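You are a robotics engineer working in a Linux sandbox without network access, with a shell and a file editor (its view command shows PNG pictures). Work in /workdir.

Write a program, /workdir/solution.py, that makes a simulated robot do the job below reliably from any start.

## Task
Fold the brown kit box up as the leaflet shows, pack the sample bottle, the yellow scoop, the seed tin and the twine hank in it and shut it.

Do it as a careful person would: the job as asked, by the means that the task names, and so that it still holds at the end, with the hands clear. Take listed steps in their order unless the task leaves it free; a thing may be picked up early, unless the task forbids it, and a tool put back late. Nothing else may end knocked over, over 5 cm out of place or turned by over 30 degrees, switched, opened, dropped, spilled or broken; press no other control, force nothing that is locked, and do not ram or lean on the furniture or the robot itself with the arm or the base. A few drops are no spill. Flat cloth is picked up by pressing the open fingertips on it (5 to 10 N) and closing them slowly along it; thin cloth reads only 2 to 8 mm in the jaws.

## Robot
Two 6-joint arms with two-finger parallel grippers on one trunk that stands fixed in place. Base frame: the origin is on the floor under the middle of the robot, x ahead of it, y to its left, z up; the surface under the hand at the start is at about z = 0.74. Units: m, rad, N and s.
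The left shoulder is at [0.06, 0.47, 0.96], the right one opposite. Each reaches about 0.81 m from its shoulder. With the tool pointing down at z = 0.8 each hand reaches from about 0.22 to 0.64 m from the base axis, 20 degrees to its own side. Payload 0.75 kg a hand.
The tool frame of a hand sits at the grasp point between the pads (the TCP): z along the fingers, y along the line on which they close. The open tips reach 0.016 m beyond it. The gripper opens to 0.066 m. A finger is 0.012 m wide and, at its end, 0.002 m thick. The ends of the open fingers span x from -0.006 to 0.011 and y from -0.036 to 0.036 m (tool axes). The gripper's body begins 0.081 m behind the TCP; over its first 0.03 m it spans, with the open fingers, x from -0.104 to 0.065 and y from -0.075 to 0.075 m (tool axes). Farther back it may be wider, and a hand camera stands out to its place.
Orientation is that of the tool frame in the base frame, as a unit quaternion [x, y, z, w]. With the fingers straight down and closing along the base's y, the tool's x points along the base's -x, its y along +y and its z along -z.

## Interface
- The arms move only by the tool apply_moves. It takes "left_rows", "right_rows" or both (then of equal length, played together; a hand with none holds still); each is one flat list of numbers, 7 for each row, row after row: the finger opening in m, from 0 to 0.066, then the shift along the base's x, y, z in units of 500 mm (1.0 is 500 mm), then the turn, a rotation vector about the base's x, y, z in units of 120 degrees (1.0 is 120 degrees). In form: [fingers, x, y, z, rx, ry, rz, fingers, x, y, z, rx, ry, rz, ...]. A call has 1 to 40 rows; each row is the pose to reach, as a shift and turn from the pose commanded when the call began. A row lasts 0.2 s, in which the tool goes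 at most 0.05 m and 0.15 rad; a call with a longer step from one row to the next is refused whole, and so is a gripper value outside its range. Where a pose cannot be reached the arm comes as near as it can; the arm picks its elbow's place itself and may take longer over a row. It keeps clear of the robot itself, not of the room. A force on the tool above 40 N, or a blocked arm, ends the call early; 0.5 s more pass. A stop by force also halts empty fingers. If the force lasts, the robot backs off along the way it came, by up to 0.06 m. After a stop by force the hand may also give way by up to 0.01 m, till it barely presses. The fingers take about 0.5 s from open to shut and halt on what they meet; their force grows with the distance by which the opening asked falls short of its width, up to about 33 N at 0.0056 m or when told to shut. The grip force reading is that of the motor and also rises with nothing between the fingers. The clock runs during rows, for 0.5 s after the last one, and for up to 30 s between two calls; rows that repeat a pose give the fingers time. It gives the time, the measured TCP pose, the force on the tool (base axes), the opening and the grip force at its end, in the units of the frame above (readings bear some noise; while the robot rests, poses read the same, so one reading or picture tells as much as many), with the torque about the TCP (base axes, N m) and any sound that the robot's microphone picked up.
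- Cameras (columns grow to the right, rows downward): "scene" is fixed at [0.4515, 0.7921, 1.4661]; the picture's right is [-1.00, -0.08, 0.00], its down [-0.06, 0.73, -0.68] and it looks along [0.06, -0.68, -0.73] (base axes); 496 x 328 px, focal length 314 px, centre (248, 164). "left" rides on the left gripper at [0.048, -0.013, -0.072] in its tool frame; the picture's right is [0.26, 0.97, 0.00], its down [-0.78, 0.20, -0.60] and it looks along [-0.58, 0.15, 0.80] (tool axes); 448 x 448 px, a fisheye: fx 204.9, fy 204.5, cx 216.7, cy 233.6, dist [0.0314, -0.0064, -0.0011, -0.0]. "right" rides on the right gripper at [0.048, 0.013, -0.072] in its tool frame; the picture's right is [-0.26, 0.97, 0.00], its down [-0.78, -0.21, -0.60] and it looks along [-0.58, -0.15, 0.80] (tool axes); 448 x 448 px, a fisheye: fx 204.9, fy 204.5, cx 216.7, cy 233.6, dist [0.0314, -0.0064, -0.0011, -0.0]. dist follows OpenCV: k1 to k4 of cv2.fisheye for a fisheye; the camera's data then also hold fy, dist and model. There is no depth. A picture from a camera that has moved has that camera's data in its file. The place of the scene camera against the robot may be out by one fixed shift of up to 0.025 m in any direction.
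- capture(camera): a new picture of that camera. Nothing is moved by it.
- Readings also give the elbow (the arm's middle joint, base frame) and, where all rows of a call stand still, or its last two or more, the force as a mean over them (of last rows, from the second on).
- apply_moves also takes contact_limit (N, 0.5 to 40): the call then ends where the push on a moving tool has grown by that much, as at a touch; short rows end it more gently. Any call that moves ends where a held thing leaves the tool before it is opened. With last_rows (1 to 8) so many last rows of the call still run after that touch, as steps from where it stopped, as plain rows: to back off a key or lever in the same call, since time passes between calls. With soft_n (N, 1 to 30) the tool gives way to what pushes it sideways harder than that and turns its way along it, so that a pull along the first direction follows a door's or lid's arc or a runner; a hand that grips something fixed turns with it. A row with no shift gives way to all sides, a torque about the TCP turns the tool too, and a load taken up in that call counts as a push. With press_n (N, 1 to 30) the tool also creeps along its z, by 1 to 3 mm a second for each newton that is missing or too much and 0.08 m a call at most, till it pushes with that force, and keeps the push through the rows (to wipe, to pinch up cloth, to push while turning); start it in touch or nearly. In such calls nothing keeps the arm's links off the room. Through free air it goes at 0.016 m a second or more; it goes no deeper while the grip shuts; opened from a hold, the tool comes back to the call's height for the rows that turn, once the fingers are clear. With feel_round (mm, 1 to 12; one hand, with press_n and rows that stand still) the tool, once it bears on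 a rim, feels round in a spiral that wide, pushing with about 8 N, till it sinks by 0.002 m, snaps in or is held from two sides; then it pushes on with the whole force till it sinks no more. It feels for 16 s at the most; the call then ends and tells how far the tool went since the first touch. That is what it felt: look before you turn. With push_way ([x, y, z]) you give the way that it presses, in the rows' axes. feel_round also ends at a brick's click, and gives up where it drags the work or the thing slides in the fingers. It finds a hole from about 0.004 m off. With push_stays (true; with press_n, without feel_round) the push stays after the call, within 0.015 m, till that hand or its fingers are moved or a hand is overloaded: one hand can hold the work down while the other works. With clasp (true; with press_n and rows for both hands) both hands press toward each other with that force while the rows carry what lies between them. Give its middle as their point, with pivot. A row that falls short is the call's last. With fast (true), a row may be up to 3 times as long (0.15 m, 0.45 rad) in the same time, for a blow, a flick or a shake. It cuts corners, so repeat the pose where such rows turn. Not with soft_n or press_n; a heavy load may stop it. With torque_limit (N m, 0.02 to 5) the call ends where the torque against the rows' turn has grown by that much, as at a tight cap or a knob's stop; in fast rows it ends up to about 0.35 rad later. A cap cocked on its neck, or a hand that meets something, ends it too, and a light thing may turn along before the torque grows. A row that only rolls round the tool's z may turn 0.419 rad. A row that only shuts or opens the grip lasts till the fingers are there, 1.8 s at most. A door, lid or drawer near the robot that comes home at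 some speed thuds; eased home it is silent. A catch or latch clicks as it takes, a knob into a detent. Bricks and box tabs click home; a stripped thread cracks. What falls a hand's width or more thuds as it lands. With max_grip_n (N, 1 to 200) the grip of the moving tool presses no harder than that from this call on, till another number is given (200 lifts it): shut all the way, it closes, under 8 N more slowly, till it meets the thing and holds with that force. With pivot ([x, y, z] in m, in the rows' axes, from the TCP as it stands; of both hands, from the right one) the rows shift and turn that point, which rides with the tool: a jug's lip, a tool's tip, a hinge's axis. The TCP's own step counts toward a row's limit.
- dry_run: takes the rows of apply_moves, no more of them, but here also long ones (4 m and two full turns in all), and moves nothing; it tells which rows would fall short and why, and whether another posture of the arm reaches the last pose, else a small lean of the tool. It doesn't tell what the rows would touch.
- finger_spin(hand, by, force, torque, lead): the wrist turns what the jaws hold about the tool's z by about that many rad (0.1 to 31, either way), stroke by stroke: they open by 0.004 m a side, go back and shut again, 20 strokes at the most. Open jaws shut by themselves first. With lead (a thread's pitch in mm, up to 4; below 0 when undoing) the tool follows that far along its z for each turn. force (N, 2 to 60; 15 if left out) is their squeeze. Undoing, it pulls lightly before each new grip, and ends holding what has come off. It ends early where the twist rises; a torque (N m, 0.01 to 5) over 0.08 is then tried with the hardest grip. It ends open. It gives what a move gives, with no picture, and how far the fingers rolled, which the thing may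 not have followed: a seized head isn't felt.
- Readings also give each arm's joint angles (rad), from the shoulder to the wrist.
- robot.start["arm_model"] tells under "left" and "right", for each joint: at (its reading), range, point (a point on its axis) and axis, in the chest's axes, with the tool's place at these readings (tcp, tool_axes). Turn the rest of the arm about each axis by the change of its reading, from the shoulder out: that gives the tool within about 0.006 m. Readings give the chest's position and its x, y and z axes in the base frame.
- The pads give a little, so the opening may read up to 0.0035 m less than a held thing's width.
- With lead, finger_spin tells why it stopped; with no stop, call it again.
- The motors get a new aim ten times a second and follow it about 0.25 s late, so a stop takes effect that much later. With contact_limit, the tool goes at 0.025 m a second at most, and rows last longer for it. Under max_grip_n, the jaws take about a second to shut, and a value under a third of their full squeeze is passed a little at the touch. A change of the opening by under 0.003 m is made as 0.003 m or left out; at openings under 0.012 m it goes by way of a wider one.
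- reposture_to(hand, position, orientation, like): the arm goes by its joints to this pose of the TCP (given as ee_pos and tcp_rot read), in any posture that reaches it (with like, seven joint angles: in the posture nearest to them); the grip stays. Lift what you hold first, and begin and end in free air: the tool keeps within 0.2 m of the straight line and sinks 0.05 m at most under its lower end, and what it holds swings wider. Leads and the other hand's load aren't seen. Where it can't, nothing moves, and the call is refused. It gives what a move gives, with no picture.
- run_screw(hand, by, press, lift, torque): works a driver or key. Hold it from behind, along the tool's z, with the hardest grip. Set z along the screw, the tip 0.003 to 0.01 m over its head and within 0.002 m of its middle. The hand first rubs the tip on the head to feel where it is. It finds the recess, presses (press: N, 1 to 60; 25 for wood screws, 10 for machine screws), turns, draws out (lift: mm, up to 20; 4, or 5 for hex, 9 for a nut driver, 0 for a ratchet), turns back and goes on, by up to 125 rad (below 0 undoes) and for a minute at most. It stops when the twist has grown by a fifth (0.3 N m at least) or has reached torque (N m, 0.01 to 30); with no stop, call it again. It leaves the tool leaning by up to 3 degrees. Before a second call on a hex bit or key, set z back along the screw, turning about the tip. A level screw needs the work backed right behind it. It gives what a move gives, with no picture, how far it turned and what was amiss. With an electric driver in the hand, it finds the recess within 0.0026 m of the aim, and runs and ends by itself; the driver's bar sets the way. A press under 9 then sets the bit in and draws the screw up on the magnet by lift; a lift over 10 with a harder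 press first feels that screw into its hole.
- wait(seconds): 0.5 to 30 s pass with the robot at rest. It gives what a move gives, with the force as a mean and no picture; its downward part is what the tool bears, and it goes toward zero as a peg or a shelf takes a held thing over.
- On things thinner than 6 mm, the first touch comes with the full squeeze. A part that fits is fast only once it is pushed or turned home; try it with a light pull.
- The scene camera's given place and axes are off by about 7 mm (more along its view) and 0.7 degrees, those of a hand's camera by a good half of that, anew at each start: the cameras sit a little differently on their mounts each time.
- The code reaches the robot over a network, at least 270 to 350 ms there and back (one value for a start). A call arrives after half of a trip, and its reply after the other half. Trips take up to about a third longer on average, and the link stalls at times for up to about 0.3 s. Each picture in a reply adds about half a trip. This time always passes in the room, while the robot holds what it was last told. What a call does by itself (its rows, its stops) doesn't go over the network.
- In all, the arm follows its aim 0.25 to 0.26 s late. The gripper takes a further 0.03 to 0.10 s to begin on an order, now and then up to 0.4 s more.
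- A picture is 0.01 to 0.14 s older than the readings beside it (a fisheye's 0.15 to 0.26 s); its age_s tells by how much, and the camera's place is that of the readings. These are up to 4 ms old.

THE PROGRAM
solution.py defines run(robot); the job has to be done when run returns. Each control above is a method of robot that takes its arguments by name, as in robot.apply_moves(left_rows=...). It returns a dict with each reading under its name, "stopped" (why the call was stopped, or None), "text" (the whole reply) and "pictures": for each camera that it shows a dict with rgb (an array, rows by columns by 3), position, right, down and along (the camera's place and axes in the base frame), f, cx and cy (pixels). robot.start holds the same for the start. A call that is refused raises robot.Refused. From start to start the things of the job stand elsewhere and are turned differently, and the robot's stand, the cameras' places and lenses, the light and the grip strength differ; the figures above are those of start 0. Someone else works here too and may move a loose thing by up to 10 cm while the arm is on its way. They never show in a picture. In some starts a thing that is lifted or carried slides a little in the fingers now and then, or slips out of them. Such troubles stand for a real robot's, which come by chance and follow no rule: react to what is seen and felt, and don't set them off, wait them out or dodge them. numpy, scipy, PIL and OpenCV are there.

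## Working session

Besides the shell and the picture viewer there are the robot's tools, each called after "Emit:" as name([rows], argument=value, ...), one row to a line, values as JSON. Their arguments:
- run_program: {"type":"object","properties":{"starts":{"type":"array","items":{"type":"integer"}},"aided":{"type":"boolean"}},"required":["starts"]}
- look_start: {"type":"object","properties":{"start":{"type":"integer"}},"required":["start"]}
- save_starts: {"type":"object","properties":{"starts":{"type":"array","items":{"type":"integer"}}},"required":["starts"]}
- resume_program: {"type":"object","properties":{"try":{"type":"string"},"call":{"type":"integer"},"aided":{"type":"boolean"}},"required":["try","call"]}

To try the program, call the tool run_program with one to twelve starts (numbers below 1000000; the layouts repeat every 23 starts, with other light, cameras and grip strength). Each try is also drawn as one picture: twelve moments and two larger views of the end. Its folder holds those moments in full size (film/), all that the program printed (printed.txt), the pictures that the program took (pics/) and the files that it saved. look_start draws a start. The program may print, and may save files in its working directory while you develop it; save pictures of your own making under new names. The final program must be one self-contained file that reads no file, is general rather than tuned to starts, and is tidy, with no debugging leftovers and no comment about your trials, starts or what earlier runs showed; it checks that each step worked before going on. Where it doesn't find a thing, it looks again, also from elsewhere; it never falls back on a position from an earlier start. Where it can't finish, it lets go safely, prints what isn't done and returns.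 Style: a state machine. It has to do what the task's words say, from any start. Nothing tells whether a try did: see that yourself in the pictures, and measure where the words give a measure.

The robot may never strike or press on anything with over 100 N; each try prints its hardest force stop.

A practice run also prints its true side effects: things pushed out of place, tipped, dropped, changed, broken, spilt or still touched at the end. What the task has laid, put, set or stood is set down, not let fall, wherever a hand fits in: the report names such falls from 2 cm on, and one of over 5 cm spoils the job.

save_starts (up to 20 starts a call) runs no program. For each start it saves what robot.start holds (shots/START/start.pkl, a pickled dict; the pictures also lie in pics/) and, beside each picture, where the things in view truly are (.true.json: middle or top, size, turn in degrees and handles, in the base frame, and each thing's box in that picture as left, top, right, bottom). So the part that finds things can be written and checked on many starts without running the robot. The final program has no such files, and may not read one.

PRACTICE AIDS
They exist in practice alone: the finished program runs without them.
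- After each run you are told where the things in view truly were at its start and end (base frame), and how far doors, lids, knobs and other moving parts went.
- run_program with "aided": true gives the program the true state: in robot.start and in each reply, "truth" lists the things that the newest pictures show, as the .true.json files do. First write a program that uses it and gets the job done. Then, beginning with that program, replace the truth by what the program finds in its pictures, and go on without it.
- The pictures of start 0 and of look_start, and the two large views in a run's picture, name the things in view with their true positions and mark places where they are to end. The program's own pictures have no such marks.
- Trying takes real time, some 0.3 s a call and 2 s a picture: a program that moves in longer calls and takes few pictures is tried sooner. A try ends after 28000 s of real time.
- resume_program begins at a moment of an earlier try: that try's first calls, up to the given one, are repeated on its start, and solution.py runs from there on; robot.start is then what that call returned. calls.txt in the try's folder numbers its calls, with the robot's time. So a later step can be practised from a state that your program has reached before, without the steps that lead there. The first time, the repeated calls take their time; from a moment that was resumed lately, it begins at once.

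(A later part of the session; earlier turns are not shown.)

```bash
cd /workdir && cat src/b_model.py
```

```text
# ------------------------------------------------------------------------------------------------ pictures
BLANK = (195, 175, 140)  # a colour between the table's and the board's, for what a picture does not show


def sample(image, pixels, order=1, outside=0):
    return map_coordinates(image, [pixels[..., 1], pixels[..., 0]], order=order, cval=outside)


class View:
    """A picture of a hand's fisheye camera, with the joints that its arm read and its place on the tool."""

    def __init__(self, arm, picture):
        self.arm, self.lens, self.rgb = arm, picture, picture['rgb']
        self.q = arm.read_joints()
        p, R = arm.forward(self.q)
        self.lever = R.T @ (np.array(picture['position']) * 1000 - p)
        self.axes = R.T @ np.array([picture['right'], picture['down'], picture['along']]).T
        smooth = cv2.GaussianBlur(self.rgb.astype(np.float32), (0, 0), 0.7)
        self.warm = np.log((smooth[..., 0] + 25) / (smooth[..., 2] + 25))
        self.light = np.log(smooth.sum(2) + 60)
        total = self.rgb.sum(2)
        dark = (total < np.clip(0.45 * np.percentile(total, 75), 130, 230)) & (self.warm < 0.42)
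        self.hidden = cv2.dilate(cv2.morphologyEx(np.uint8(dark), cv2.MORPH_OPEN, np.ones((8, 8))), np.ones((6, 6)))

    @cached_property
    def without_fingers(self):
        parts = cv2.connectedComponents(self.hidden)[1]
        fingers = np.isin(parts, np.r_[parts[-1], parts[:, 0], parts[:, -1]]) & (parts > 0)
        return np.where(fingers[..., None], np.uint8(BLANK), self.rgb)

    def project(self, points, camera):
        local = (points - camera[0]) @ camera[1]
        off = np.hypot(local[..., 0], local[..., 1])
        angle, k, lens = np.arctan2(off, local[..., 2]), self.lens['dist'], self.lens
        scale = angle * np.polyval([*k[::-1], 1], angle * angle) / np.maximum(off, 1e-9)
        return local[..., :2] * scale[..., None] * [lens['f'], lens['fy']] + [lens['cx'], lens['cy']]

    def normals(self, points, along, outward, camera):
        """Where points of edges show, and the edges' outward normals in the picture."""
        pixels = self.project(points, camera)
        normals = unit(self.project(points + along * 0.5, camera) - pixels)[:, ::-1] * [1, -1]
        facing = (normals * (self.project(points + outward * 0.5, camera) - pixels)).sum(1)
        return pixels, normals * np.sign(facing)[:, None]

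    def mount_error(self):
        """How far the camera sits off its given place, in the tool's axes, from where the open fingertips show."""
        fingers = np.array([[[1.4, -59.8, 16], [9.8, -33, 16], [-0.4, -33, 16], [-36.4, -46.1, 16]],
                            [[1.7, 68.9, 16], [9.8, 33, 16], [-0.4, 33, 16], [-32.1, 53.8, 16]]])
        edges = []
        for c in fingers * [1, -self.arm.side, 1]:
            c[:, 1] -= np.sign(c[1, 1]) * (OPEN - self.arm.gap) / 2
            for a, b, places in ((c[1], c[0], np.arange(1.5, 12)), (c[1], c[2], np.arange(2, 8.5, 0.6)),
                                 (c[2], c[3], np.arange(2, 14, 1.2))):
                along = unit(b - a)
                out = cross(along, UP) * np.sign(cross(along, UP) @ (a - c.mean(0)))
                edges += [(a + along * t, along, out) for t in places]
        points, along, out = np.array(edges).transpose(1, 0, 2)
        camera = self.lever, self.axes
        normals = self.normals(points, along, out, camera)[1]
        total = self.rgb.astype(float).sum(2)
        light, total = gaussian_filter(np.log(total + 30), 0.6), gaussian_filter(total, 0.5)
        grid = np.arange(-9, 9.1)
        errors = np.stack(np.meshgrid(grid, grid, grid * 1.6), -1).reshape(-1, 3) @ camera[1].T
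        pixels = self.project(points - errors[:, None], camera)
        contrast = sum((sample(light, pixels + d * normals) - sample(light, pixels - d * normals)).clip(-0.5, 0.7)
                       for d in (1, 2.5))
        error, across = errors[contrast.mean(1).argmax()], np.arange(-3, 3.01, 0.25)
        for _ in range(3):
            pixels = self.project(points - error, camera)
            profile = sample(total, pixels[:, None] + normals[:, None] * across[:, None])
            rise = np.gradient(profile, axis=1).clip(0) ** 2 + 1e-9
            seen = pixels + normals * (rise @ across / rise.sum(1))[:, None]
            error = least_squares(lambda e: ((self.project(points - e, camera) - seen) * normals).sum(1), error,
                                  loss='cauchy', f_scale=0.5).x
        return error


# ------------------------------------------------------------------------------------------------ the box
# Drawn flat about the middle of its base: x toward its right side, y toward the lid.
Panel = namedtuple('Panel', 'parent hinge out corners')
THICK = 3.0
AGAINST_TABLE, AGAINST_CARD, SLOT, FLUTES = range(4)  # the kinds of edge that show in a picture


def blank_panels():
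    def even(half):
        return half + [(-x, y) for x, y in half[::-1]]

    panels = {
        'base': Panel(None, (0, 0), (1, 0), even([(101.5, -66.5), (101.5, 66.5)])),
        'front': Panel('base', (0, -66.5), (0, -1), even([(102.8, -109.5), (102.8, -66.5)])),
        'top': Panel('front', (0, -109.5), (0, -1), even([(98.6, -116.5), (99, -109.5)])),
        'inner': Panel('top', (0, -116.5), (0, -1), even([(96.5, -156), (98.6, -116.5)])),
        'back': Panel('base', (0, 66.5), (0, 1), even([(102.5, 66.5), (102.5, 109.7)])),
        'lid': Panel('back', (0, 109.7), (0, 1), even([(96.6, 109.7), (96.6, 232.5)])),
        'flap': Panel('lid', (0, 232.5), (0, 1), even([(90, 232.5), (79.5, 267.5)]))}
    for sign, hand in ((1, 'right'), (-1, 'left')):
        for name, parent, hinge, out, corners in (
                ('side', 'base', (101.5, 0), (1, 0), [(101.5, -63.3), (145, -63.3), (145, 63.3), (101.5, 63.3)]),
                ('front ear', f'{hand} side', (123, -63.3), (0, -1),
                 [(104.5, -117), (133, -117), (143, -98), (143, -63.3), (104.5, -63.3)]),
                ('back ear', f'{hand} side', (123, 63.3), (0, 1),
                 [(104.5, 63.3), (143, 63.3), (143, 95), (133, 112), (104.5, 112)]),
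                ('wing', 'lid', (96.6, 185), (1, 0),
                 [(96.6, 113), (103, 116), (115, 128), (130.8, 155), (130.8, 214), (96.6, 226.5)])):
            panels[f'{hand} {name}'] = Panel(parent, (sign * hinge[0], hinge[1]), (sign * out[0], out[1]),
                                             [(sign * x, y) for x, y in corners][::sign])
    return panels


PANELS = blank_panels()
NUMBER = {name: k for k, name in enumerate(PANELS)}


def carried_by(name):
    """The numbers of a panel and of all that hang on it."""
    return [NUMBER[name]] + [k for child, panel in PANELS.items() if panel.parent == name for k in carried_by(child)]


def blank_outline():
    """Each panel's bounding planes, points along its edges, and points on its face; a point is a row of panel
    number, place, direction of the edge and kind."""
    planes, edges, faces = [], [], []
    for k, (name, panel) in enumerate(PANELS.items()):
        corners, bounds = np.array(panel.corners, float), [(0, 0, 1, THICK), (0, 0, -1, 0)]
        for a, b in zip(corners, np.roll(corners, -1, 0)):
            length, d = np.linalg.norm(b - a), unit(b - a)
            bounds.append((d[1], -d[0], 0, d[1] * a[0] - d[0] * a[1]))
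            fluted = abs(d[1]) > 0.85 and abs(a[0]) > (110 if ' ' in name else 102)
            for t in np.linspace(0, length, max(2, round(length / 4.5)) * 2 + 1)[1::2]:
                x, y = a + d * t
                on_tab = name == 'inner' and y < -155.9 and 36 < abs(x) < 76
                if 1.5 < t < length - 1.5 and (not on_tab or 42 < abs(x) < 70):
                    edges += [(k, x, y - 2.5 * on_tab, z, *d, 0, AGAINST_TABLE) for z in (0, THICK)]
                    edges += [(k, x, y, THICK / 2, *d, 0, FLUTES)] * int(fluted)
            for t in np.arange(9, length, 18):
                faces.append((k, *(a + d * t + np.array([-d[1], d[0]]) * (3 if name == 'top' else 7)), THICK))
        planes.append(np.array(bounds, float))
    edges += [(0, sign * x, -59.35, THICK / 2, 1, 0, 0, SLOT) for sign in (1, -1) for x in np.arange(40, 72, 3.5)]
    return planes, np.array(edges), np.array(faces)


PLANES, EDGES, FACES = blank_outline()


class Shape:
    """The blank with its creases bent to given angles."""

    def __init__(self, angles):
        frames = {None: (np.eye(3), np.zeros(3))}
        for (name, panel), angle in zip(PANELS.items(), angles):
            (R, t), hinge = frames[panel.parent], np.array([*panel.hinge, THICK / 2])
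            bend = turned(np.array([panel.out[1], -panel.out[0], 0]) * math.radians(angle))
            frames[name] = R @ bend, t + R @ (hinge - bend @ hinge)
        self.R, self.t = (np.array([frames[name][i] for name in PANELS]) for i in (0, 1))

    def directions(self, rows, vectors):
        return np.einsum('nij,nj->ni', self.R[rows[:, 0].astype(int)], vectors)

    def points(self, rows):
        return self.directions(rows, rows[:, 1:4]) + self.t[rows[:, 0].astype(int)]

    def cast(self, origin, rays):
        """How far each ray goes till it meets a panel, and which panel that is."""
        reach, met = np.full(len(rays), np.inf), np.full(len(rays), -1)
        for k, planes in enumerate(PLANES):
            normals = planes[:, :3] @ self.R[k].T
            slope = normals @ rays.T
            slope[abs(slope) < 1e-9] = 1e-9
            t = (planes[:, 3] + normals @ (self.t[k] - origin))[:, None] / slope
            enter = np.where(slope < 0, t, -np.inf).max(0)
            hit = (enter < np.where(slope > 0, t, np.inf).min(0)) & (enter > 0) & (enter < reach)
            reach[hit], met[hit] = enter[hit], k
        return reach, met


class Box:
    """A Kalman filter on the edges that the hand cameras see. Its state holds the box's place, tilt and yaw, the angle
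    of each crease, and for each arm the errors of its joints and a passing rest of error in the hand's place and turn."""
    CREASES = slice(6, 6 + len(PANELS))
    ARMS = {'left': np.arange(12) + CREASES.stop, 'right': np.arange(12, 24) + CREASES.stop}
    PASSING = np.array([1.7, 1.7, 1.5, 0.45, 0.45, 0.4])

    def __init__(self):
        self.x = np.r_[440, 260, TABLE, np.zeros(27 + len(PANELS))]
        self.P = np.diag(np.r_[15, 15, 0.2, 0.1, 0.1, 5, np.zeros(len(PANELS)),
                               [1.1, 0.6, 0.8, 2.5, 1.8, 1.8, *self.PASSING] * 2] ** 2)
        self.doubts = {}  # creases that have been worked since the last look, with the angles they may now have
        self.seen_from, self.loose = {}, np.arange(len(PANELS)) > 0

    def __getitem__(self, name):
        return self.x[6 + NUMBER[name]]

    @property
    def centre(self):
        return complex(*self.x[:2])

    @property
    def yaw(self):
        return self.x[5]

    def direction(self, v):
        return about_z(math.radians(self.yaw)) @ np.r_[v, 0][:3]

    def world(self, point):
        return np.r_[self.x[:2], TABLE] + self.direction(point)

    def local(self, point):
        return about_z(-math.radians(self.yaw)) @ (point - np.r_[self.x[:2], TABLE])

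    def rim(self):
        """Points all round the panels, in the box's own axes."""
        return Shape(self.x[self.CREASES]).points(EDGES[::10])

    def assume(self, index, value, spread):
        self.x[index], self.P[index, :], self.P[:, index] = value, 0, 0
        self.P[index, index] = np.square(spread)

    def loosen(self, index, spread):
        index = np.arange(len(self.x))[index]
        self.P[index, index] += np.square(spread)

    def doubt(self, name, low, high):
        """A crease may now lie anywhere in this range; for the inner wall, its own and the wall top's together."""
        angles = np.arange(low, high + 2, 3.5)
        if name != 'inner':
            self.doubts[name] = [{name: a} for a in angles]
            return
        top, inner = self['top'], self['inner']
        self.doubts[name] = [{'top': top + part * (a - top - inner), 'inner': inner + (1 - part) * (a - top - inner)}
                             for a in angles for part in (0, 1)]

    def lock(self, angles):
        """These creases are held by other panels from now on."""
        for name, angle in angles.items():
            self.assume(6 + NUMBER[name], angle, 0.5)
            self.loose[NUMBER[name]] = False

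    def moved(self, centre, yaw, spread):
        self.x[[0, 1, 5]] = centre.real, centre.imag, yaw
        self.loosen([0, 1, 5], [spread, spread, spread / 2])

    def errors(self, arm, x):
        own = x[self.ARMS[arm.name]]
        return np.radians(own[:6]), own[6:9], turned(np.radians(own[9:]))

    def eye(self, view, x):
        """The camera's place and axes in the base frame."""
        error, shift, twist = self.errors(view.arm, x)
        p, R = view.arm.forward(view.q + error)
        return p + shift + twist @ R @ view.lever, twist @ R @ view.axes

    def camera(self, view, x):
        """The camera's place and axes in the box's frame."""
        R = turned(np.radians([x[3], x[4], 0])) @ about_z(math.radians(x[5]))
        place, axes = self.eye(view, x)
        return R.T @ (place - x[:3]), R.T @ axes

    def edges(self, view, x):
        """The points of the outline that should show: their rows, pixels, normals and what lies behind them."""
        shape, camera = Shape(x[self.CREASES]), self.camera(view, x)
        points = shape.points(EDGES)
        clear = sample(view.hidden, view.project(points, camera), 0, 1) == 0
        rows, points = EDGES[clear], points[clear]
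        ray, along = points - camera[0], shape.directions(rows, rows[:, 4:7])
        distance, side = np.linalg.norm(ray, axis=1), unit(np.cross(ray, along))
        reach, met = (a.reshape(2, -1) for a in shape.cast(camera[0], unit(np.r_[ray - side * 0.4, ray + side * 0.4])))
        near, far, flip = reach.min(0), reach.max(0), reach[0] > reach[1]
        side[flip] *= -1
        seen = (np.where(flip, met[1], met[0]) == rows[:, 0]) & (abs(near - distance) < 3)
        beyond = shape.cast(camera[0], unit(ray + side * (1 + distance[:, None] * 0.022)))[0]
        facing = -(shape.directions(rows, np.cross(rows[:, 4:7], UP)) * ray).sum(1) / distance
        kind = np.select([(rows[:, 7] == SLOT) & (near > distance - 5),
                          (rows[:, 7] == FLUTES) & seen & (facing > np.maximum(0.4, distance / 210)), rows[:, 7] > 0,
                          seen & np.isinf(far) & np.isinf(beyond), seen & np.isfinite(far) & (far > distance + 7)],
                         [SLOT, FLUTES, -1, AGAINST_TABLE, AGAINST_CARD], -1)
        ok = (kind >= 0) & (ray @ camera[1][:, 2] > 0.3 * distance) & (abs((ray * along).sum(1)) < 0.97 * distance)
        return rows[ok], *view.normals(points[ok], along[ok], side[ok], camera), kind[ok]

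    @staticmethod
    def response(view, pixels, normals, kind, reach):
        """How much each place along the normals looks like the edge sought, from 0 to 1."""
        across = np.arange(-reach - 3, reach + 3.01, 0.5)
        line, along = pixels[:, None] + normals[:, None] * across[:, None], normals[:, None, ::-1] * [1, -1]
        warm, light = (sum(sample(image, line + along * d) for d in (-1.5, 0, 1.5)) / 3
                       for image in (view.warm, view.light))
        dark_line = np.minimum(light[:, :-12], light[:, 12:]) - light[:, 6:-6]
        strength = np.choose(kind[:, None], [(warm[:, 4:-8] - warm[:, 8:-4]) / 0.12,
                                             abs(light[:, 4:-8] - light[:, 8:-4]) / 0.2, dark_line / 0.25, 0]).clip(0)
        cut = kind == FLUTES
        run = np.array([sample(view.light, line[cut] + along[cut] * d) for d in np.arange(-6, 6.1, 1.5)])
        ripple = abs(run[:-2] + run[2:] - 2 * run[1:-1]).mean(0)
        strength[cut] = (gaussian_filter(ripple, (0, 3))[:, 6:-6] - 0.015).clip(0) / 0.05
        return across[6:-6], np.where(sample(view.hidden, line[:, 6:-6], 0, 1) > 0, 0, strength / (1 + strength))

    def evidence(self, views, x, reach):
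        """Grows with each edge that shows where this state puts it, and falls with each that does not."""
        total = 0
        for view in views:
            _, pixels, normals, kind = self.edges(view, x)
            if len(kind):
                found = self.response(view, pixels, normals, kind, reach)[1].max(1).clip(0, 0.55)
                total += (found - np.choose(kind, [0.28, 0.2, 0.2, 0.2])).sum()
        return total

    def matches(self, view, x, reach, skip):
        rows, pixels, normals, kind = self.edges(view, x)
        across, strength = self.response(view, pixels, normals, kind, reach)
        j = (strength * (1 - 0.3 * (across / reach) ** 2))[:, 1:-1].argmax(1) + 1
        before, best, after = (strength[np.arange(len(j)), j + d] for d in (-1, 0, 1))
        fine = np.clip(0.5 * (before - after) / np.minimum(before - 2 * best + after, -1e-9), -1, 1)
        weight = np.choose(kind, [1, 0.5, 1, 0.6]) * np.minimum(1, best * 2) * (best > 0.2) * ~np.isin(rows[:, 0], skip)
        return rows, pixels + normals * (across[j] + 0.5 * fine)[:, None], normals, weight, kind

    def update(self, views, reaches, skip=(), start=None):
        """Pulls the model's edges onto the pictures'; tells how many points fit, and what share of the sure ones."""
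        x, prior = (self.x if start is None else start).copy(), np.linalg.inv(self.P + 1e-6 * np.eye(len(self.x)))
        for reach in reaches:
            found = [self.matches(view, x, reach, skip) for view in views]

            def misses(state):
                shape = Shape(state[self.CREASES])
                return np.concatenate([((view.project(shape.points(rows), self.camera(view, state)) - seen)
                                        * normals).sum(1) for view, (rows, seen, normals, *_) in zip(views, found)])

            miss, step = misses(x), np.zeros(len(x))
            J = np.zeros((len(miss), len(x)))
            for i in np.concatenate([np.arange(self.CREASES.stop)] + [self.ARMS[view.arm.name] for view in views]):
                J[:, i] = (misses(x + 0.01 * (np.arange(len(x)) == i)) - miss) / 0.01
            weight, kind = (np.concatenate([own[i] for own in found]) for i in (3, 4))
            for scale in np.repeat(np.maximum([reach / 2, reach / 4, reach / 7], [0.8, 0.6, 0.5]), 3):
                w = weight / (1 + ((miss + J @ step) / scale) ** 2) / max(scale, 1) ** 2
                information = prior + J.T @ (J * w[:, None])
                step = np.linalg.solve(information, prior @ (self.x - x) - J.T @ (w * miss))
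            x += step
        self.x, self.P = x, np.linalg.inv(information)
        fits, sure = (abs(miss + J @ step) < 1.2) & (weight > 0), kind != AGAINST_CARD
        return int(fits.sum()), (fits[sure].sum() + 3) / (sure.sum() + 5)

    def places_like(self, view, reach, turn, step):
        """The few places and yaws, within reach and turn of the present one, where the box best covers card colour."""
        inside = Shape(self.x[self.CREASES]).points(FACES)
        plan = np.zeros((140, 140), np.uint8)
        for k, panel in enumerate(PANELS.values()):
            corners = Shape(self.x[self.CREASES]).points(np.array([(k, *c, 0) for c in panel.corners]))
            cv2.fillConvexPoly(plan, np.int32(np.round(corners[:, :2] / 5 + 70)), 1)
        ring = np.argwhere(cv2.dilate(plan, np.ones((7, 7))) > cv2.dilate(plan, np.ones((3, 3))))[::7, ::-1]
        points = np.r_[inside, np.c_[(ring - 70) * 5, np.zeros(len(ring))]]
        vote = np.r_[np.ones(len(inside)), -np.ones(len(ring))]
        warm = view.warm[view.hidden == 0]
        card = np.clip((view.warm - np.clip(np.percentile(warm, 3), -0.2, 0.3) - 0.3) / 0.12, -1, 1) * (view.hidden == 0)
        grid = np.arange(-reach, reach + 1, step)
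        centres, scores = (self.centre + grid + 1j * grid[:, None]).ravel(), []
        yaws = self.yaw + np.arange(-turn, turn + 0.1, step / 2.5)
        for yaw in yaws:
            flat = centres[:, None] + spin(yaw) * (points[:, 0] + 1j * points[:, 1])
            world = np.stack([flat.real, flat.imag, np.broadcast_to(points[:, 2] + TABLE, flat.shape)], -1)
            scores.append(sample(card, view.project(world, self.eye(view, self.x)), 0) @ vote)
        scores, best = np.array(scores), []
        for _ in range(3):
            i, j = np.unravel_index(scores.argmax(), scores.shape)
            best.append((centres[j], yaws[i]))
            scores[np.ix_(abs(wrap(yaws - yaws[i])) < step * 2, abs(centres - centres[j]) < step * 4)] = -np.inf
        return best

    def likely(self, views, choices, count):
        """The states in which the best few, unlike choices for some creases are taken."""
        states = np.tile(self.x, (len(choices), 1))
        for state, choice in zip(states, choices):
            state[[6 + NUMBER[name] for name in choice]] = list(choice.values())
        scores = [self.evidence(views, state, 3) - 0.01 * abs(state - self.x).sum() for state in states]
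        best = []
        for state in states[np.argsort(scores)[::-1]]:
            if all(abs(state - other).max() > 8 for other in best):
                best.append(state)
        return best[:count]

    def fit(self, views):
        """Fits the panels that were left alone, then tries the doubted creases through their ranges and fits all."""
        if not self.doubts:
            quality = self.update(views, (14, 9, 6, 4, 2.5, 2))
            return [(self.evidence(views, self.x, 1.5), *quality, self.x, self.P)]
        first, *others = self.doubts.values()
        doubted = {name: value for choices in self.doubts.values() for name, value in choices[len(choices) // 2].items()}
        for name, value in doubted.items():
            self.assume(6 + NUMBER[name], value, 8)
        x, P, results = self.x.copy(), self.P.copy(), []
        self.update(views, (14, 8, 4), [k for name in doubted for k in carried_by(name)])
        for self.x in self.likely(views, first, 3):
            for choices in others:
                self.x = self.likely(views, choices, 1)[0]
            start, self.P = self.x, P
            self.x = np.r_[x[:6], start[self.CREASES], x[self.CREASES.stop:]]
            quality = self.update(views, (7, 5, 4, 3, 2.5, 2), start=start)
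            results.append((self.evidence(views, self.x, 1.5), *quality, self.x, self.P))
        return results

    def drift(self, views, rocking):
        """What may have changed unnoticed since the last look."""
        self.loosen([0, 1, 5], [2, 2, 1])
        self.assume([2, 3, 4], [TABLE, 0, 0], [4, 3, 3] if rocking else [0.3, 0.2, 0.2])
        self.loosen(self.CREASES, self.loose * np.where(abs(self.x[self.CREASES]) > 3, 2, 0.3))
        for view in views:
            joints, passing = np.split(self.ARMS[view.arm.name], 2)
            stays = np.ones(len(self.x))
            stays[passing] = left = math.exp(-0.15 - 2 * abs(view.q - self.seen_from.get(view.arm, view.q)).max())
            self.x, self.P = self.x * stays, self.P * np.outer(stays, stays)
            self.loosen(passing, self.PASSING * math.sqrt(1 - left ** 2))
            self.loosen(joints, 0.04)
            self.seen_from[view.arm] = view.q

    def observe(self, views, search, rocking=False):
        """Brings the state up to date. Where the edges don't fit, the box is looked for within the search's reach."""
        self.drift(views, rocking)
        x, P, results = self.x, self.P, []

        def attempt(place):
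            self.x, self.P = x.copy(), P.copy()
            if place:
                self.moved(*place, 5)
            results.extend(self.fit(views))
            results.sort(key=lambda result: -result[0])
            self.x, self.P = x, P
            return results[0][1] >= 25 and results[0][2] > 0.7

        if not attempt(None):
            any(attempt(place) for place in self.places_like(views[0], *search))
        _, count, share, x, P = results[0]
        if count < 12 or share < 0.5:
            raise Lost('the box does not show where it should')
        self.x, self.P, self.doubts = x, P, {}
```

```bash
cd /workdir && cp src/d_fold.py fk/d_fold_exp.py && cp src_074/d_fold.py src/d_fold.py && cat src/e_lid.py && cat dev/ed.py dev/lay.py dev/s_lim.py dev/mkres.py
```

```text
# ------------------------------------------------------------------------------------------------ the lid
# Points are given in the section of the back wall's crease.
LID, FLAP = 122.8, 35.0


def lid_point(back, lid, s, off=THICK / 2):
    """A point s from the lid's crease, on its outer face."""
    return [0, 1.5] + 43.2 * heading(back) + s * heading(back + lid) + off * heading(back + lid - 90)


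def flap_point(back, lid, flap, s, off=THICK / 2):
    return lid_point(back, lid, LID, 0) + s * heading(back + lid + flap) + off * heading(back + lid + flap - 90)


def slope(box):
    """By how much the lid stands open."""
    return 180 - box['back'] - box['lid']


def raise_back(cell):
    """Takes the flap by its faces and swings the lid up by it, till the back wall stands against the sides."""
    hand, box = cell.left, cell.box
    first, lid, flap = box['back'], box['lid'], max(box['flap'], 45)

    def hold(cut, back, gap, up=0, rows=1, pull=0):
        cut.follow(box)
        return cut.aim(flap_point(back, lid + 2 * pull, flap, 17 + up, 0), min(back + lid + flap - 90, 36), gap, MIDDLE,
                       inward=pull, rows=rows)

    cut = cell.section((-50, 66.5), (0, 1), lambda cut: [hold(cut, back, 0) for back in np.linspace(first, 88, 5)])
    cell.approach(hand, lambda: hold(cut, first, 28, 45))
    hand.go(hold(cut, first, 28, 45), hold(cut, first, 28), hold(cut, first, 0, rows=2), Aim(rows=3), speed=16, grip_n=15)
    if not 0.8 < hand.gap < 7:
        raise Trouble('the flap is not in the jaws')
    box.doubt('back', first, 55)
    hand.go(*(hold(cut, back, 0, pull=min(back / 3, 3)) for back in np.linspace(first + 5, 88, 9)), HOLD, speed=16)
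    hand.go(*(hold(cut, back, 0) for back in np.linspace(80, 38, 4)), hold(cut, 38, 28, rows=2), hold(cut, 38, 28, 45), HOLD,
            speed=16, grip_n=FULL_GRIP)
    cell.look(hand)


class Shutting:
    """The left hand pushes the lid over and then backs the box up from behind. The right one holds the lid down with
    its upper fingertip while the lower one bends the flap in behind the front wall. The left hand presses it flush."""
    REST = 103  # how far from its crease the left fingertip bears on the lid

    def __init__(self, cell):
        self.cell, self.box, self.left, self.right = cell, cell.box, cell.left, cell.right
        self.cut = cell.section((-45, 66.5), (0, 1), lambda cut: [cut.aim(point, tilt, OPEN, OUTER) for point, tilt in (
            ((130, 120), 0), ((130, 50), 0), ((-20, 140), -6), ((-90, 90), -32), ((-95, 45), -25))])
        self.front = Section((25, 66.5), (0, 1), 1, self.box.centre, self.box.yaw)
        self.way = self.left.easiest((1, -1), lambda way: [self.behind(way, 28, 90), self.behind(way, -20, 30)])
        self.push = 1

    def angles(self):
        return np.array([self.box[name] for name in ('back', 'lid', 'flap')])

    def look(self, arm, expected=None, rocking=False):
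        box = self.box
        if expected is not None:
            for name, angle, spread in zip(('back', 'lid', 'flap'), expected, (3, 4, 6)):
                box.assume(6 + NUMBER[name], angle, spread)
            box.doubts = {'lid': [{'lid': expected[1] + a, 'flap': expected[2] + b}
                                  for a in (-6, -3, 0, 3, 6) for b in (-15, -10, -5, 0, 5, 10, 15)]}
        self.cell.look(arm, rocking=rocking)
        self.cut.follow(box)
        self.front.follow(box)

    def pushing(self, back, lid, clear=0, up=0, rows=1):
        """The left hand's outer finger bears on the lid's far edge, and with its tip on the face once that is past upright."""
        whole = back + lid
        tilt = min(np.interp(whole, [90, 108, 120, 133, 144], [0, -6, -14, -26, -32]), whole + self.box['flap'] - 100)
        point = lid_point(back, lid, self.REST)
        if whole < 90:
            point = lid_point(back, lid, LID + 1.5) + (np.interp(whole, [45, 78], [27, 21]) - up) * heading(tilt - 90)
        else:
            point = point + [0, up]
        force = 0 if clear else 2
        return self.cut.aim(point + clear * heading(tilt), tilt, OPEN, OUTER, rows=rows,
                            inward=force * sin(max(whole, 90)), down=-force * cos(max(whole, 90)))

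    def poke(self, point, push=0, down=0, rows=1, tilt=44):
        return self.front.aim(point, tilt, 30, inward=-push, down=down, rows=rows)

    def behind(self, way, u, z, push=0, rows=1):
        """Both fingertips of the left hand against the back wall."""
        out = self.front.out
        R = tool_axes(way * (out * cos(28) - UP * sin(28)), -out * sin(28) - UP * cos(28))
        return aim_at(self.front.origin + out * u + UP * z, R, TIPS - [5.1 * way, 0, 0], OPEN, rows, -out * push)

    def push_over(self):
        left, right, box = self.left, self.right, self.box

        def ready():
            self.cut.follow(box)
            return self.pushing(*self.angles()[:2], 12, 85)

        self.cell.approach(left, ready)
        back, lid, flap = self.angles()
        lids = np.linspace(lid + 7, max(56, lid + 7), 5)
        left.go(ready(), self.pushing(back, lid, 12), *(self.pushing(a, lid) for a in np.linspace(back, 85, 6)), speed=20)
        left.go(*(self.pushing(88, a) for a in lids), HOLD, speed=16)
        self.front.follow(box)
        pin, self.cell.pin = self.cell.pin._replace(load=np.zeros(6)), None
        right.go(pin, pin._replace(p=pin.p + UP * 4), pin._replace(p=pin.p + UP * 20 - self.front.out * 40),
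                 self.poke((-172, 100)), HOLD)
        left.go(self.pushing(88, 65, rows=3), HOLD)
        self.look(right, (90, 62, flap))

    def take_over(self):
        """The right hand lands on the lid's front edge, and the left one goes round behind."""
        left, (back, lid, flap) = self.left, self.angles()
        touch, lower = flap_point(back, lid, flap, 22), (back, max(lid + 3, 155 - back), flap + 4)
        self.right.go(self.poke((-165, touch[1] + 14), rows=2), self.poke(touch + [-5, 12], rows=2), self.poke(touch, rows=2),
                      self.poke(flap_point(*lower, 22), 1, 2, 3), HOLD, speed=16)
        p, R = left.aim[:2]
        if self.box.local(p)[1] < 60:
            left.go(Aim(p + UP * 30 + self.cut.out * 12, R, rows=3), Aim(p + UP * 30 + self.cut.out * 100, R))
        left.travel(self.behind(self.way, 28, 90), 0)
        self.look(left, lower)
        left.go(self.behind(self.way, 20, 32), self.behind(self.way, 3, 32, rows=3), HOLD)
        self.look(self.right)

    def bearing_point(self):
        """How far from its crease the right hand's lower fingertip bears on the flap."""
        now = self.angles()
        return np.clip((self.front.tips(self.right)[0] - flap_point(*now, 0)) @ heading(now.sum()), 14, 30)

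    def squeeze(self, opening, flap, down):
        """Brings the lid to an opening and the flap to an angle: the right hand rises or sinks, the left slides the box."""
        now, along, out = self.angles(), self.bearing_point(), self.front.out
        goal = np.array([now[0], 180 - now[0] - opening, flap])
        more = 0.04 * (flap - now[2])
        paths = {self.left: [], self.right: []}
        for part in np.linspace(0.2, 1, 5):
            inward, rise = flap_point(*now + (goal - now) * part, along) - flap_point(*now, along)
            back, push = 0.33 * rise, self.push + more * part
            paths[self.left].append(self.behind(self.way, 0, 0, push + 0.5)._replace(
                p=self.left.aim.p + out * (back - inward), R=self.left.aim.R))
            paths[self.right].append(self.poke((0, 0), push, down)._replace(
                p=self.right.aim.p + out * back + UP * rise, R=self.right.aim.R))
        self.push += more
        self.cell.move({arm: path + [HOLD] for arm, path in paths.items()})
        self.box.moved(self.box.centre + complex(*out[:2]) * (back - inward), self.box.yaw, 3)
        self.look(self.right, goal, True)

    def bend_in(self, spare):
        """Bends the flap till its edge will pass the inner wall with so much to spare."""
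        for most in (76, 90, 98, *[112] * 5):
            reach = 123 + 43.2 * cos(self.box['back']) - spare
            needed = math.degrees(math.acos((reach ** 2 - LID ** 2 - FLAP ** 2) / (2 * LID * FLAP)))
            if self.box['flap'] > needed:
                return
            if self.box['flap'] < most - 4:
                self.squeeze(22.5, min(needed + 2, most), 2)
        raise Trouble('the flap does not bend in')

    def sink(self):
        """Lowers the lid till the fingertip meets the ridge, and tells whether the flap has gone in."""
        for down in (3, 5):
            back, _, flap = self.angles()
            self.squeeze(min(np.arange(9, 14, 0.5), key=lambda opening: abs(
                flap_point(back, 180 - back - opening, flap, self.bearing_point())[1] - 48)), flap, down)
            if slope(self.box) < 14.5:
                return True
        return False

    def tuck(self):
        for spare in (2, 4.5, 7):
            self.bend_in(spare)
            if self.sink():
                break
        self.cell.move({self.left: [self.left.aim._replace(load=np.zeros(6), rows=4), HOLD], self.right: [
            self.poke((0, 0), 0, 4, 4)._replace(p=self.right.aim.p - self.front.out * 4, R=self.right.aim.R), HOLD]})
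        self.left.go(self.behind(self.way, 28, 40), self.behind(self.way, 28, 100))
        self.box.loosen([0, 1, 5], [4, 4, 2])
        self.look(self.right, rocking=True)
        if slope(self.box) > 16.5:
            raise Trouble('the flap has not gone in')

    def press(self):
        left, right, first = self.left, self.right, slope(self.box)

        def on(opening, down=0, rows=1):
            return self.cut.aim(lid_point(87, 93 - opening, 100), -25, 2, OUTER, down=down, rows=rows)

        left.travel(on(first + 16), 0)
        left.go(on(first, 2), on(first - 2, 3, 2), HOLD)
        if np.linalg.norm(right.aim.p - self.front.origin) < 200:
            tip = self.front.tips(right)[0]
            right.go(self.poke(tip + [-14, 12], rows=2), self.poke(tip + [-45, 45], tilt=36))
        for down in (4, 7, 10, 13, 16):
            if self.cut.tips(left)[1][1] > 46:
                left.go(on(0, down, 4), HOLD)
        left.go(on(0, rows=3), on(8, rows=3), on(35), Aim(grip=OPEN, rows=8))
        self.box.assume(6 + NUMBER['flap'], 85, 1)
        self.box.doubts = {'lid': [{'back': 87, 'lid': a} for a in range(73, 99, 3)] + SPRUNG}
        self.cell.look(right, left)

    def shut(self):
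        try:
            if slope(self.box) > 45:
                self.push_over()
            if slope(self.box) > 14:
                self.take_over()
                self.tuck()
            self.press()
        except Trouble:
            self.box.doubts = {'lid': [{'back': 88, 'lid': a} for a in range(48, 97, 4)] + SPRUNG}
            raise


SPRUNG = [{'back': back, 'lid': lid} for back in range(10, 80, 6) for lid in range(0, 60, 6)]
def sub(f,a,b,n=1):
    s=open(f).read();assert s.count(a)>=1,(f,a);open(f,'w').write(s.replace(a,b) if n==0 else s.replace(a,b,n))
def between(f,a,b,new):
    s=open(f).read();i=s.index(a);j=s.index(b,i) if b else len(s);open(f,'w').write(s[:i]+new+s[j:])
LAY={0: [(573, -21), (574, -127), (488, -13), (489, -123)], 1: [(506, -90), (445, -178), (441, -35), (378, -125)], 2: [(531, -285), (424, -291), (534, -199), (425, -206)], 3: [(431, -17), (534, 12), (446, -101), (552, -71)], 4: [(368, -15), (472, 9), (379, -100), (486, -75)], 5: [(439, -102), (545, -114), (421, -185), (530, -198)], 6: [(425, -279), (432, -173), (510, -293), (517, -183)], 7: [(478, -252), (371, -257), (482, -166), (372, -172)], 8: [(558, -217), (514, -314), (484, -174), (438, -274)], 9: [(399, -105), (364, -206), (322, -69), (286, -173)], 10: [(358, 79), (464, 76), (347, -6), (457, -8)], 11: [(522, -63), (418, -87), (511, 21), (404, -3)], 12: [(359, -277), (321, -177), (442, -255), (403, -152)], 13: [(485, 26), (591, 17), (469, -58), (578, -67)], 14: [(356, -16), (463, -23), (342, -100), (451, -108)], 15: [(427, -404), (321, -396), (442, -320), (333, -311)], 16: [(349, -150), (454, -164), (329, -233), (437, -248)], 17: [(611, -46), (576, -147), (534, -11), (498, -115)], 18: [(531, -333), (488, -236), (612, -306), (567, -205)], 19: [(491, -206), (586, -159), (521, -286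), (620, -237)], 20: [(447, -121), (510, -207), (373, -164), (438, -253)], 21: [(475, -239), (373, -207), (508, -161), (404, -128)], 22: [(441, -113), (492, -207), (362, -146), (415, -243)]}

def layout():
    return min(LAY,key=lambda k:sum(abs(complex(*TRUE[n]['centre'][:2])*1000-complex(*p)) for n,p in zip(GOODS,LAY[k]) if n in TRUE))
_LAST={}
def _more():
    now=truth();ch=[f'{short(k)}{a:.0f}' for k,a in now.items() if abs(a-_LAST.get(k,0))>1.5];_LAST.update({k:a for k,a in now.items() if abs(a-_LAST.get(k,0))>1.5})
    b=TRUE.get('brown kit box')
    if b:
        c=complex(*b['centre'][:2])*1000;d=(c-_LAST.get('c',c))/spin(b['yaw']);_LAST['c']=c
        if abs(d)>2.5: ch.append(f'mv{d.real:.0f},{d.imag:.0f}')
    return ' '.join(ch)
OPT['more']=_more
def limit(owner,name,most):
    f=getattr(owner,name);n=[0]
    def _w(*a,**k):
        n[0]+=1
        if n[0]>most: raise SystemError('too many '+name)
        return f(*a,**k)
    setattr(owner,name,_w)
def setup(job):
    OPT['cap']=1500
    try: log('layout',layout())
    except Exception: pass
    limit(Job,'recover',7);limit(RollOver,'roll',3);limit(Shutting,'shut',3);limit(Pinch,'press_flat',8);limit(Pinch,'fold_up',16)
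# mkres.py run call state [python] -> dev/s_res.py : restores the tracker as it was at that call and starts at a state
import sys,pickle,numpy as np
run,call,state=sys.argv[1],int(sys.argv[2]),sys.argv[3];more=sys.argv[4] if len(sys.argv)>4 else 'pass'
L=[r for r in pickle.load(open(f'/workdir/runs/{run}/log.pkl','rb')) if r['n']<=call];r=[r for r in L if 'x' in r][-1]
board=[f[6] for q in L for f in q.get('finds',[]) if f[0]=='goods board'][-1];mounts={q['cam']:q['mount'].round(2).tolist() for q in L}
open('/workdir/dev/s_res.py','w').write(f'''
_setup=setup
def setup(job):
    _setup(job);c=job.cell;b=c.box;b.x=np.array({r['x'].round(2).tolist()});b.P=np.diag(np.minimum({np.diag(r['P0']).round(4).tolist()},0.3));b.loosen([0,1,5],[2,2,1])
    c.board=Place({complex(board[0])},{float(board[1])},750)
    for h,m in {mounts}.items(): c.mounts[getattr(c,h)]=np.array(m)
    for a in (c.left,c.right): a.correct(*b.errors(a,b.x))
    if b['front']>80 and '{state}'!='roll_over': b.lock(LOCKED)
    job.tries.update(SIDES*4);{more}
    def find_things():
        """x"""
        return job.{state}
    job.find_things=find_things
''')
```

```bash
cd /workdir && cat src/z_dev.py
```

```text
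# ---- dev shim
import pickle,sys,time,traceback
np.set_printoptions(precision=1,suppress=True,linewidth=200)
_O=open('out.txt','w');_D=open('det.txt','w');LOG=[];TRUE={};SAID={};OPT={}
def det(*a,**k): print(*a,file=_D,flush=True,**k)
def log(*a): det(*a);print(*a,file=_O,flush=True)
TR={'front':'front wall','top':'wall top','inner':'inner wall','back':'back wall','lid':'lid','flap':'lid flap',**{n:n.replace('wing','lid wing') for n in PANELS if ' ' in n}}
def short(k): return ''.join(w[0] for w in k.split()) if ' ' in k else {'front':'F','top':'T','inner':'I','back':'B','lid':'L'}.get(k,k)
def take(r):
    names=[t['name'] for t in r.get('truth') or []]
    for t in r.get('truth') or []: TRUE[t['name'].replace('brown kit box ','')]=t
    if 'brown kit box' not in names and 'brown kit box inside top' in names:
        t=TRUE['inside top'];y=np.radians(t['yaw']);TRUE['brown kit box']=dict(centre=[t['centre'][0]+0.0015*np.sin(y),t['centre'][1]-0.0015*np.cos(y),0],yaw=t['yaw'],tilt=t.get('tilt',0))
class Tap:
    def __init__(s,r): s.r=r;s.n=0;s.start=r.start;s.Refused=r.Refused;take(r.start)
    def __getattr__(s,k):
        def f(**a):
            if CELL[0].reply['clock']>OPT.get('cap',1700): raise SystemError('time cap')
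            s.n+=1;r=getattr(s.r,k)(**a);take(r);s.last=r
            for l in r['text'].split('\n'):
                if not l.startswith(('clock','left','right','chest','stops so')) and k!='capture': (det if 'held thing' in l else log)('  !',l[:90])
            return r
        return f
def who(): return next(f.name for f in traceback.extract_stack()[::-1] if f.name not in('who','go','move','_move','look','glance','_observe','observe','travel','approach','_w'))
_view=Cell.view
def _v(s,arm):
    v=_view(s,arm);v.rec=dict(cam=arm.name,pic=v.lens,last={k:x for k,x in s.reply.items() if k not in('pictures','truth','text')},truth=s.robot.last.get('truth'),tag=who(),mount=s.mounts[arm],n=s.robot.n);LOG.append(v.rec);return v
Cell.view=_v
_obs=Box.observe
def truth(): return {k:TRUE[w]['now'] for k,w in TR.items() if w in TRUE}
def _observe(s,views,search,rocking=False):
    rec=views[0].rec;rec.update(tag=who(),x0=s.x.copy(),P0=s.P.copy(),doubts=dict(s.doubts),search=search,rocking=rocking,count=len(views),seen={a.name:p for a,p in s.seen_from.items()});t0=time.process_time();msg=''
    try: _obs(s,views,search,rocking)
    except Lost: msg='LOST';raise
    finally:
        rec['x']=s.x.copy();now=truth();b=TRUE.get('brown kit box');e=''
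        if b:
            d=s.centre-complex(*b['centre'][:2])*1000;e=f"d{d.real:.0f},{d.imag:.0f},{wrap(s.yaw-b['yaw']):.0f} t{b['tilt']}"
        else: now={k:s[k] for k in TR}
        ch=[f'{short(k)}={a:.0f}'+(f'({s[k]-a:+.0f})' if abs(s[k]-a)>3.5 else '') for k,a in now.items() if abs(a-SAID.get(k,0))>2.5 or abs(s[k]-a)>6];SAID.update(now)
        det(f" #{len(LOG)-1} {rec['tag']} {msg} {s.centre.real:.0f},{s.centre.imag:.0f},{wrap(s.yaw):.0f} {e}",*ch,f'{time.process_time()-t0:.1f}s')
Box.observe=_observe
_mv=Rig.move
def _move(s,paths,**k):
    try: _mv(s,paths,**k)
    finally:
        for a in paths:
            if who() in OPT.get('quiet',()): continue
            tips=[s.box.local(p) for p in a.fingertips()];e=a.pose()[0]-a.aim.p
            det(f"   c{s.robot.n} {who()} {a.name[0]}",*[f'{t[0]:.0f},{t[1]:.0f},{t[2]:.{int(t[2]<5)}f}' for t in tips],f"e{np.linalg.norm(e):.0f} F{np.linalg.norm(a.reading('contact_force')):.0f}/{a.reading('contact_force')[2]:.0f} g{a.gap:.1f}/{a.aim.grip:.0f}/{a.squeeze:.0f}",*([f'{short(k)}={x:.0f}' for k,x in truth().items() if k in('back','lid','flap')]+[OPT['lid']()] if OPT.get('lid') else []),OPT.get('more',str)())
Rig.move=_move
def wrapped(owner,name):
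    f=getattr(owner,name) if owner else globals()[name]
    def _w(*a,**k):
        c=CELL[0];t0=c.reply['clock'];n0=c.robot.n;before=dict(SAID);msg=''
        try: return f(*a,**k)
        except Trouble as t: msg=f'TROUBLE {t}'[:60];raise
        finally:
            what=getattr(a[0],'name','') or ' '.join(x for x in a[1:] if isinstance(x,str))
            if name in('fold_up','press_flat'): r=a[0].cut.origin-c.left.shoulder;what+=f' psi{abs(wrap(bearing(r)-bearing(a[0].cut.out))):.0f} r{np.hypot(*r[:2]):.0f}'
            if name in('squeeze','tuck','press','take_over'): before={k:x for k,x in before.items() if k not in('back','lid','flap')}
            if name=='put': msg+=inbox() if c.box.centre is not None and job_in_box(a) else ''
            if name=='squeeze': what+=f' {a[1]:.0f},{a[2]:.0f} p{a[0].push:.1f}'
            if name=='put': what+=' '+a[2].name[0]+str(tuple(a[3])).replace(' ','')
            if c.robot.n>n0 or msg: (det if name in('squeeze','hold_down','search') and not msg else log)(f"{name} {what} c{n0} t{t0:.0f}+{c.reply['clock']-t0:.0f}",*[f'{short(k)}={x:.0f}'+(f'({c.box[k]-x:+.0f})' if abs(c.box[k]-x)>3.5 else '') for k,x in SAID.items() if abs(x-before.get(k,0))>2.5],msg)
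    setattr(owner,name,_w) if owner else globals().__setitem__(name,_w)
for o,n in ((Pinch,'fold_up'),(Pinch,'press_flat'),(Pinch,'curl'),(None,'turn_ear'),(RollOver,'roll'),(None,'press_ridge'),(Cell,'carry'),(Cell,'drag'),(Cell,'hold_down'),(Cell,'survey'),(Packer,'put'),(Packer,'search'),(None,'raise_back'),(Shutting,'push_over'),(Shutting,'take_over'),(Shutting,'squeeze'),(Shutting,'tuck'),(Shutting,'press')): wrapped(o,n)
_rec=Job.recover
def _recover(s,t): log('RECOVER',str(t)[:50]);_rec(s,t)
Job.recover=_recover
CELL=[]
def good_err(name,place):
    t=TRUE.get(name)
    if not t: return ''
    d=(place.centre-complex(*t['centre'][:2])*1000);return f"d{d.real:.0f},{d.imag:.0f},{wrap(place.yaw-t['yaw']):.0f} z{t['centre'][2]*1000:.0f} t{t.get('tilt')}"
_find=Thing.find
def _w(s,view,eye,near,reach,turn=180):
    l,p=_find(s,view,eye,near,reach,turn);name=next((n for n,g in GOODS.items() if g is s),'goods board')
    view.rec.setdefault('finds',[]).append((name,eye,tuple(near),reach,turn,l,tuple(p)));det(f" #{len(LOG)-1} {who()} {name[-6:]} {l:.2f} {p.centre.real:.0f},{p.centre.imag:.0f},{p.yaw:.0f},{p.floor:.0f} r{reach}",good_err(name,p));return l,p
Thing.find=_w
def inbox():
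    b=TRUE.get('brown kit box');out=[]
    for n in GOODS:
        if n in TRUE and b:
            t=TRUE[n];d=(complex(*t['centre'][:2])-complex(*b['centre'][:2]))*1000/spin(b['yaw']);out.append(f"{n[-4:]}:{d.real:.0f},{d.imag:.0f},{t['centre'][2]*1000-740:.0f},{wrap(2*(t['yaw']-b['yaw']))/2:.0f}")
    return ' '.join(out)
def job_in_box(a): return a[1] in a[0].places and a[0].places[a[1]].floor==TABLE+THICK
def setup(job): pass
def run(robot):
    job=Job(Tap(robot));CELL.append(job.cell)
    try: setup(job);job.run()
    except SystemError as e: log('ABORT',e)
    except Exception: log(traceback.format_exc()[-700:])
    log('end',f"t{job.cell.reply['clock']:.0f}",*[f'{short(k)}={x:.0f}' for k,x in SAID.items() if abs(x)>3],inbox())
    for r in LOG: r['pic']=dict(r['pic'],rgb=cv2.imencode('.jpg',r['pic']['rgb'][...,::-1],[1,95,cv2.IMWRITE_JPEG_SAMPLING_FACTOR,cv2.IMWRITE_JPEG_SAMPLING_FACTOR_444])[1])
    pickle.dump(LOG,open('log.pkl','wb'))
```

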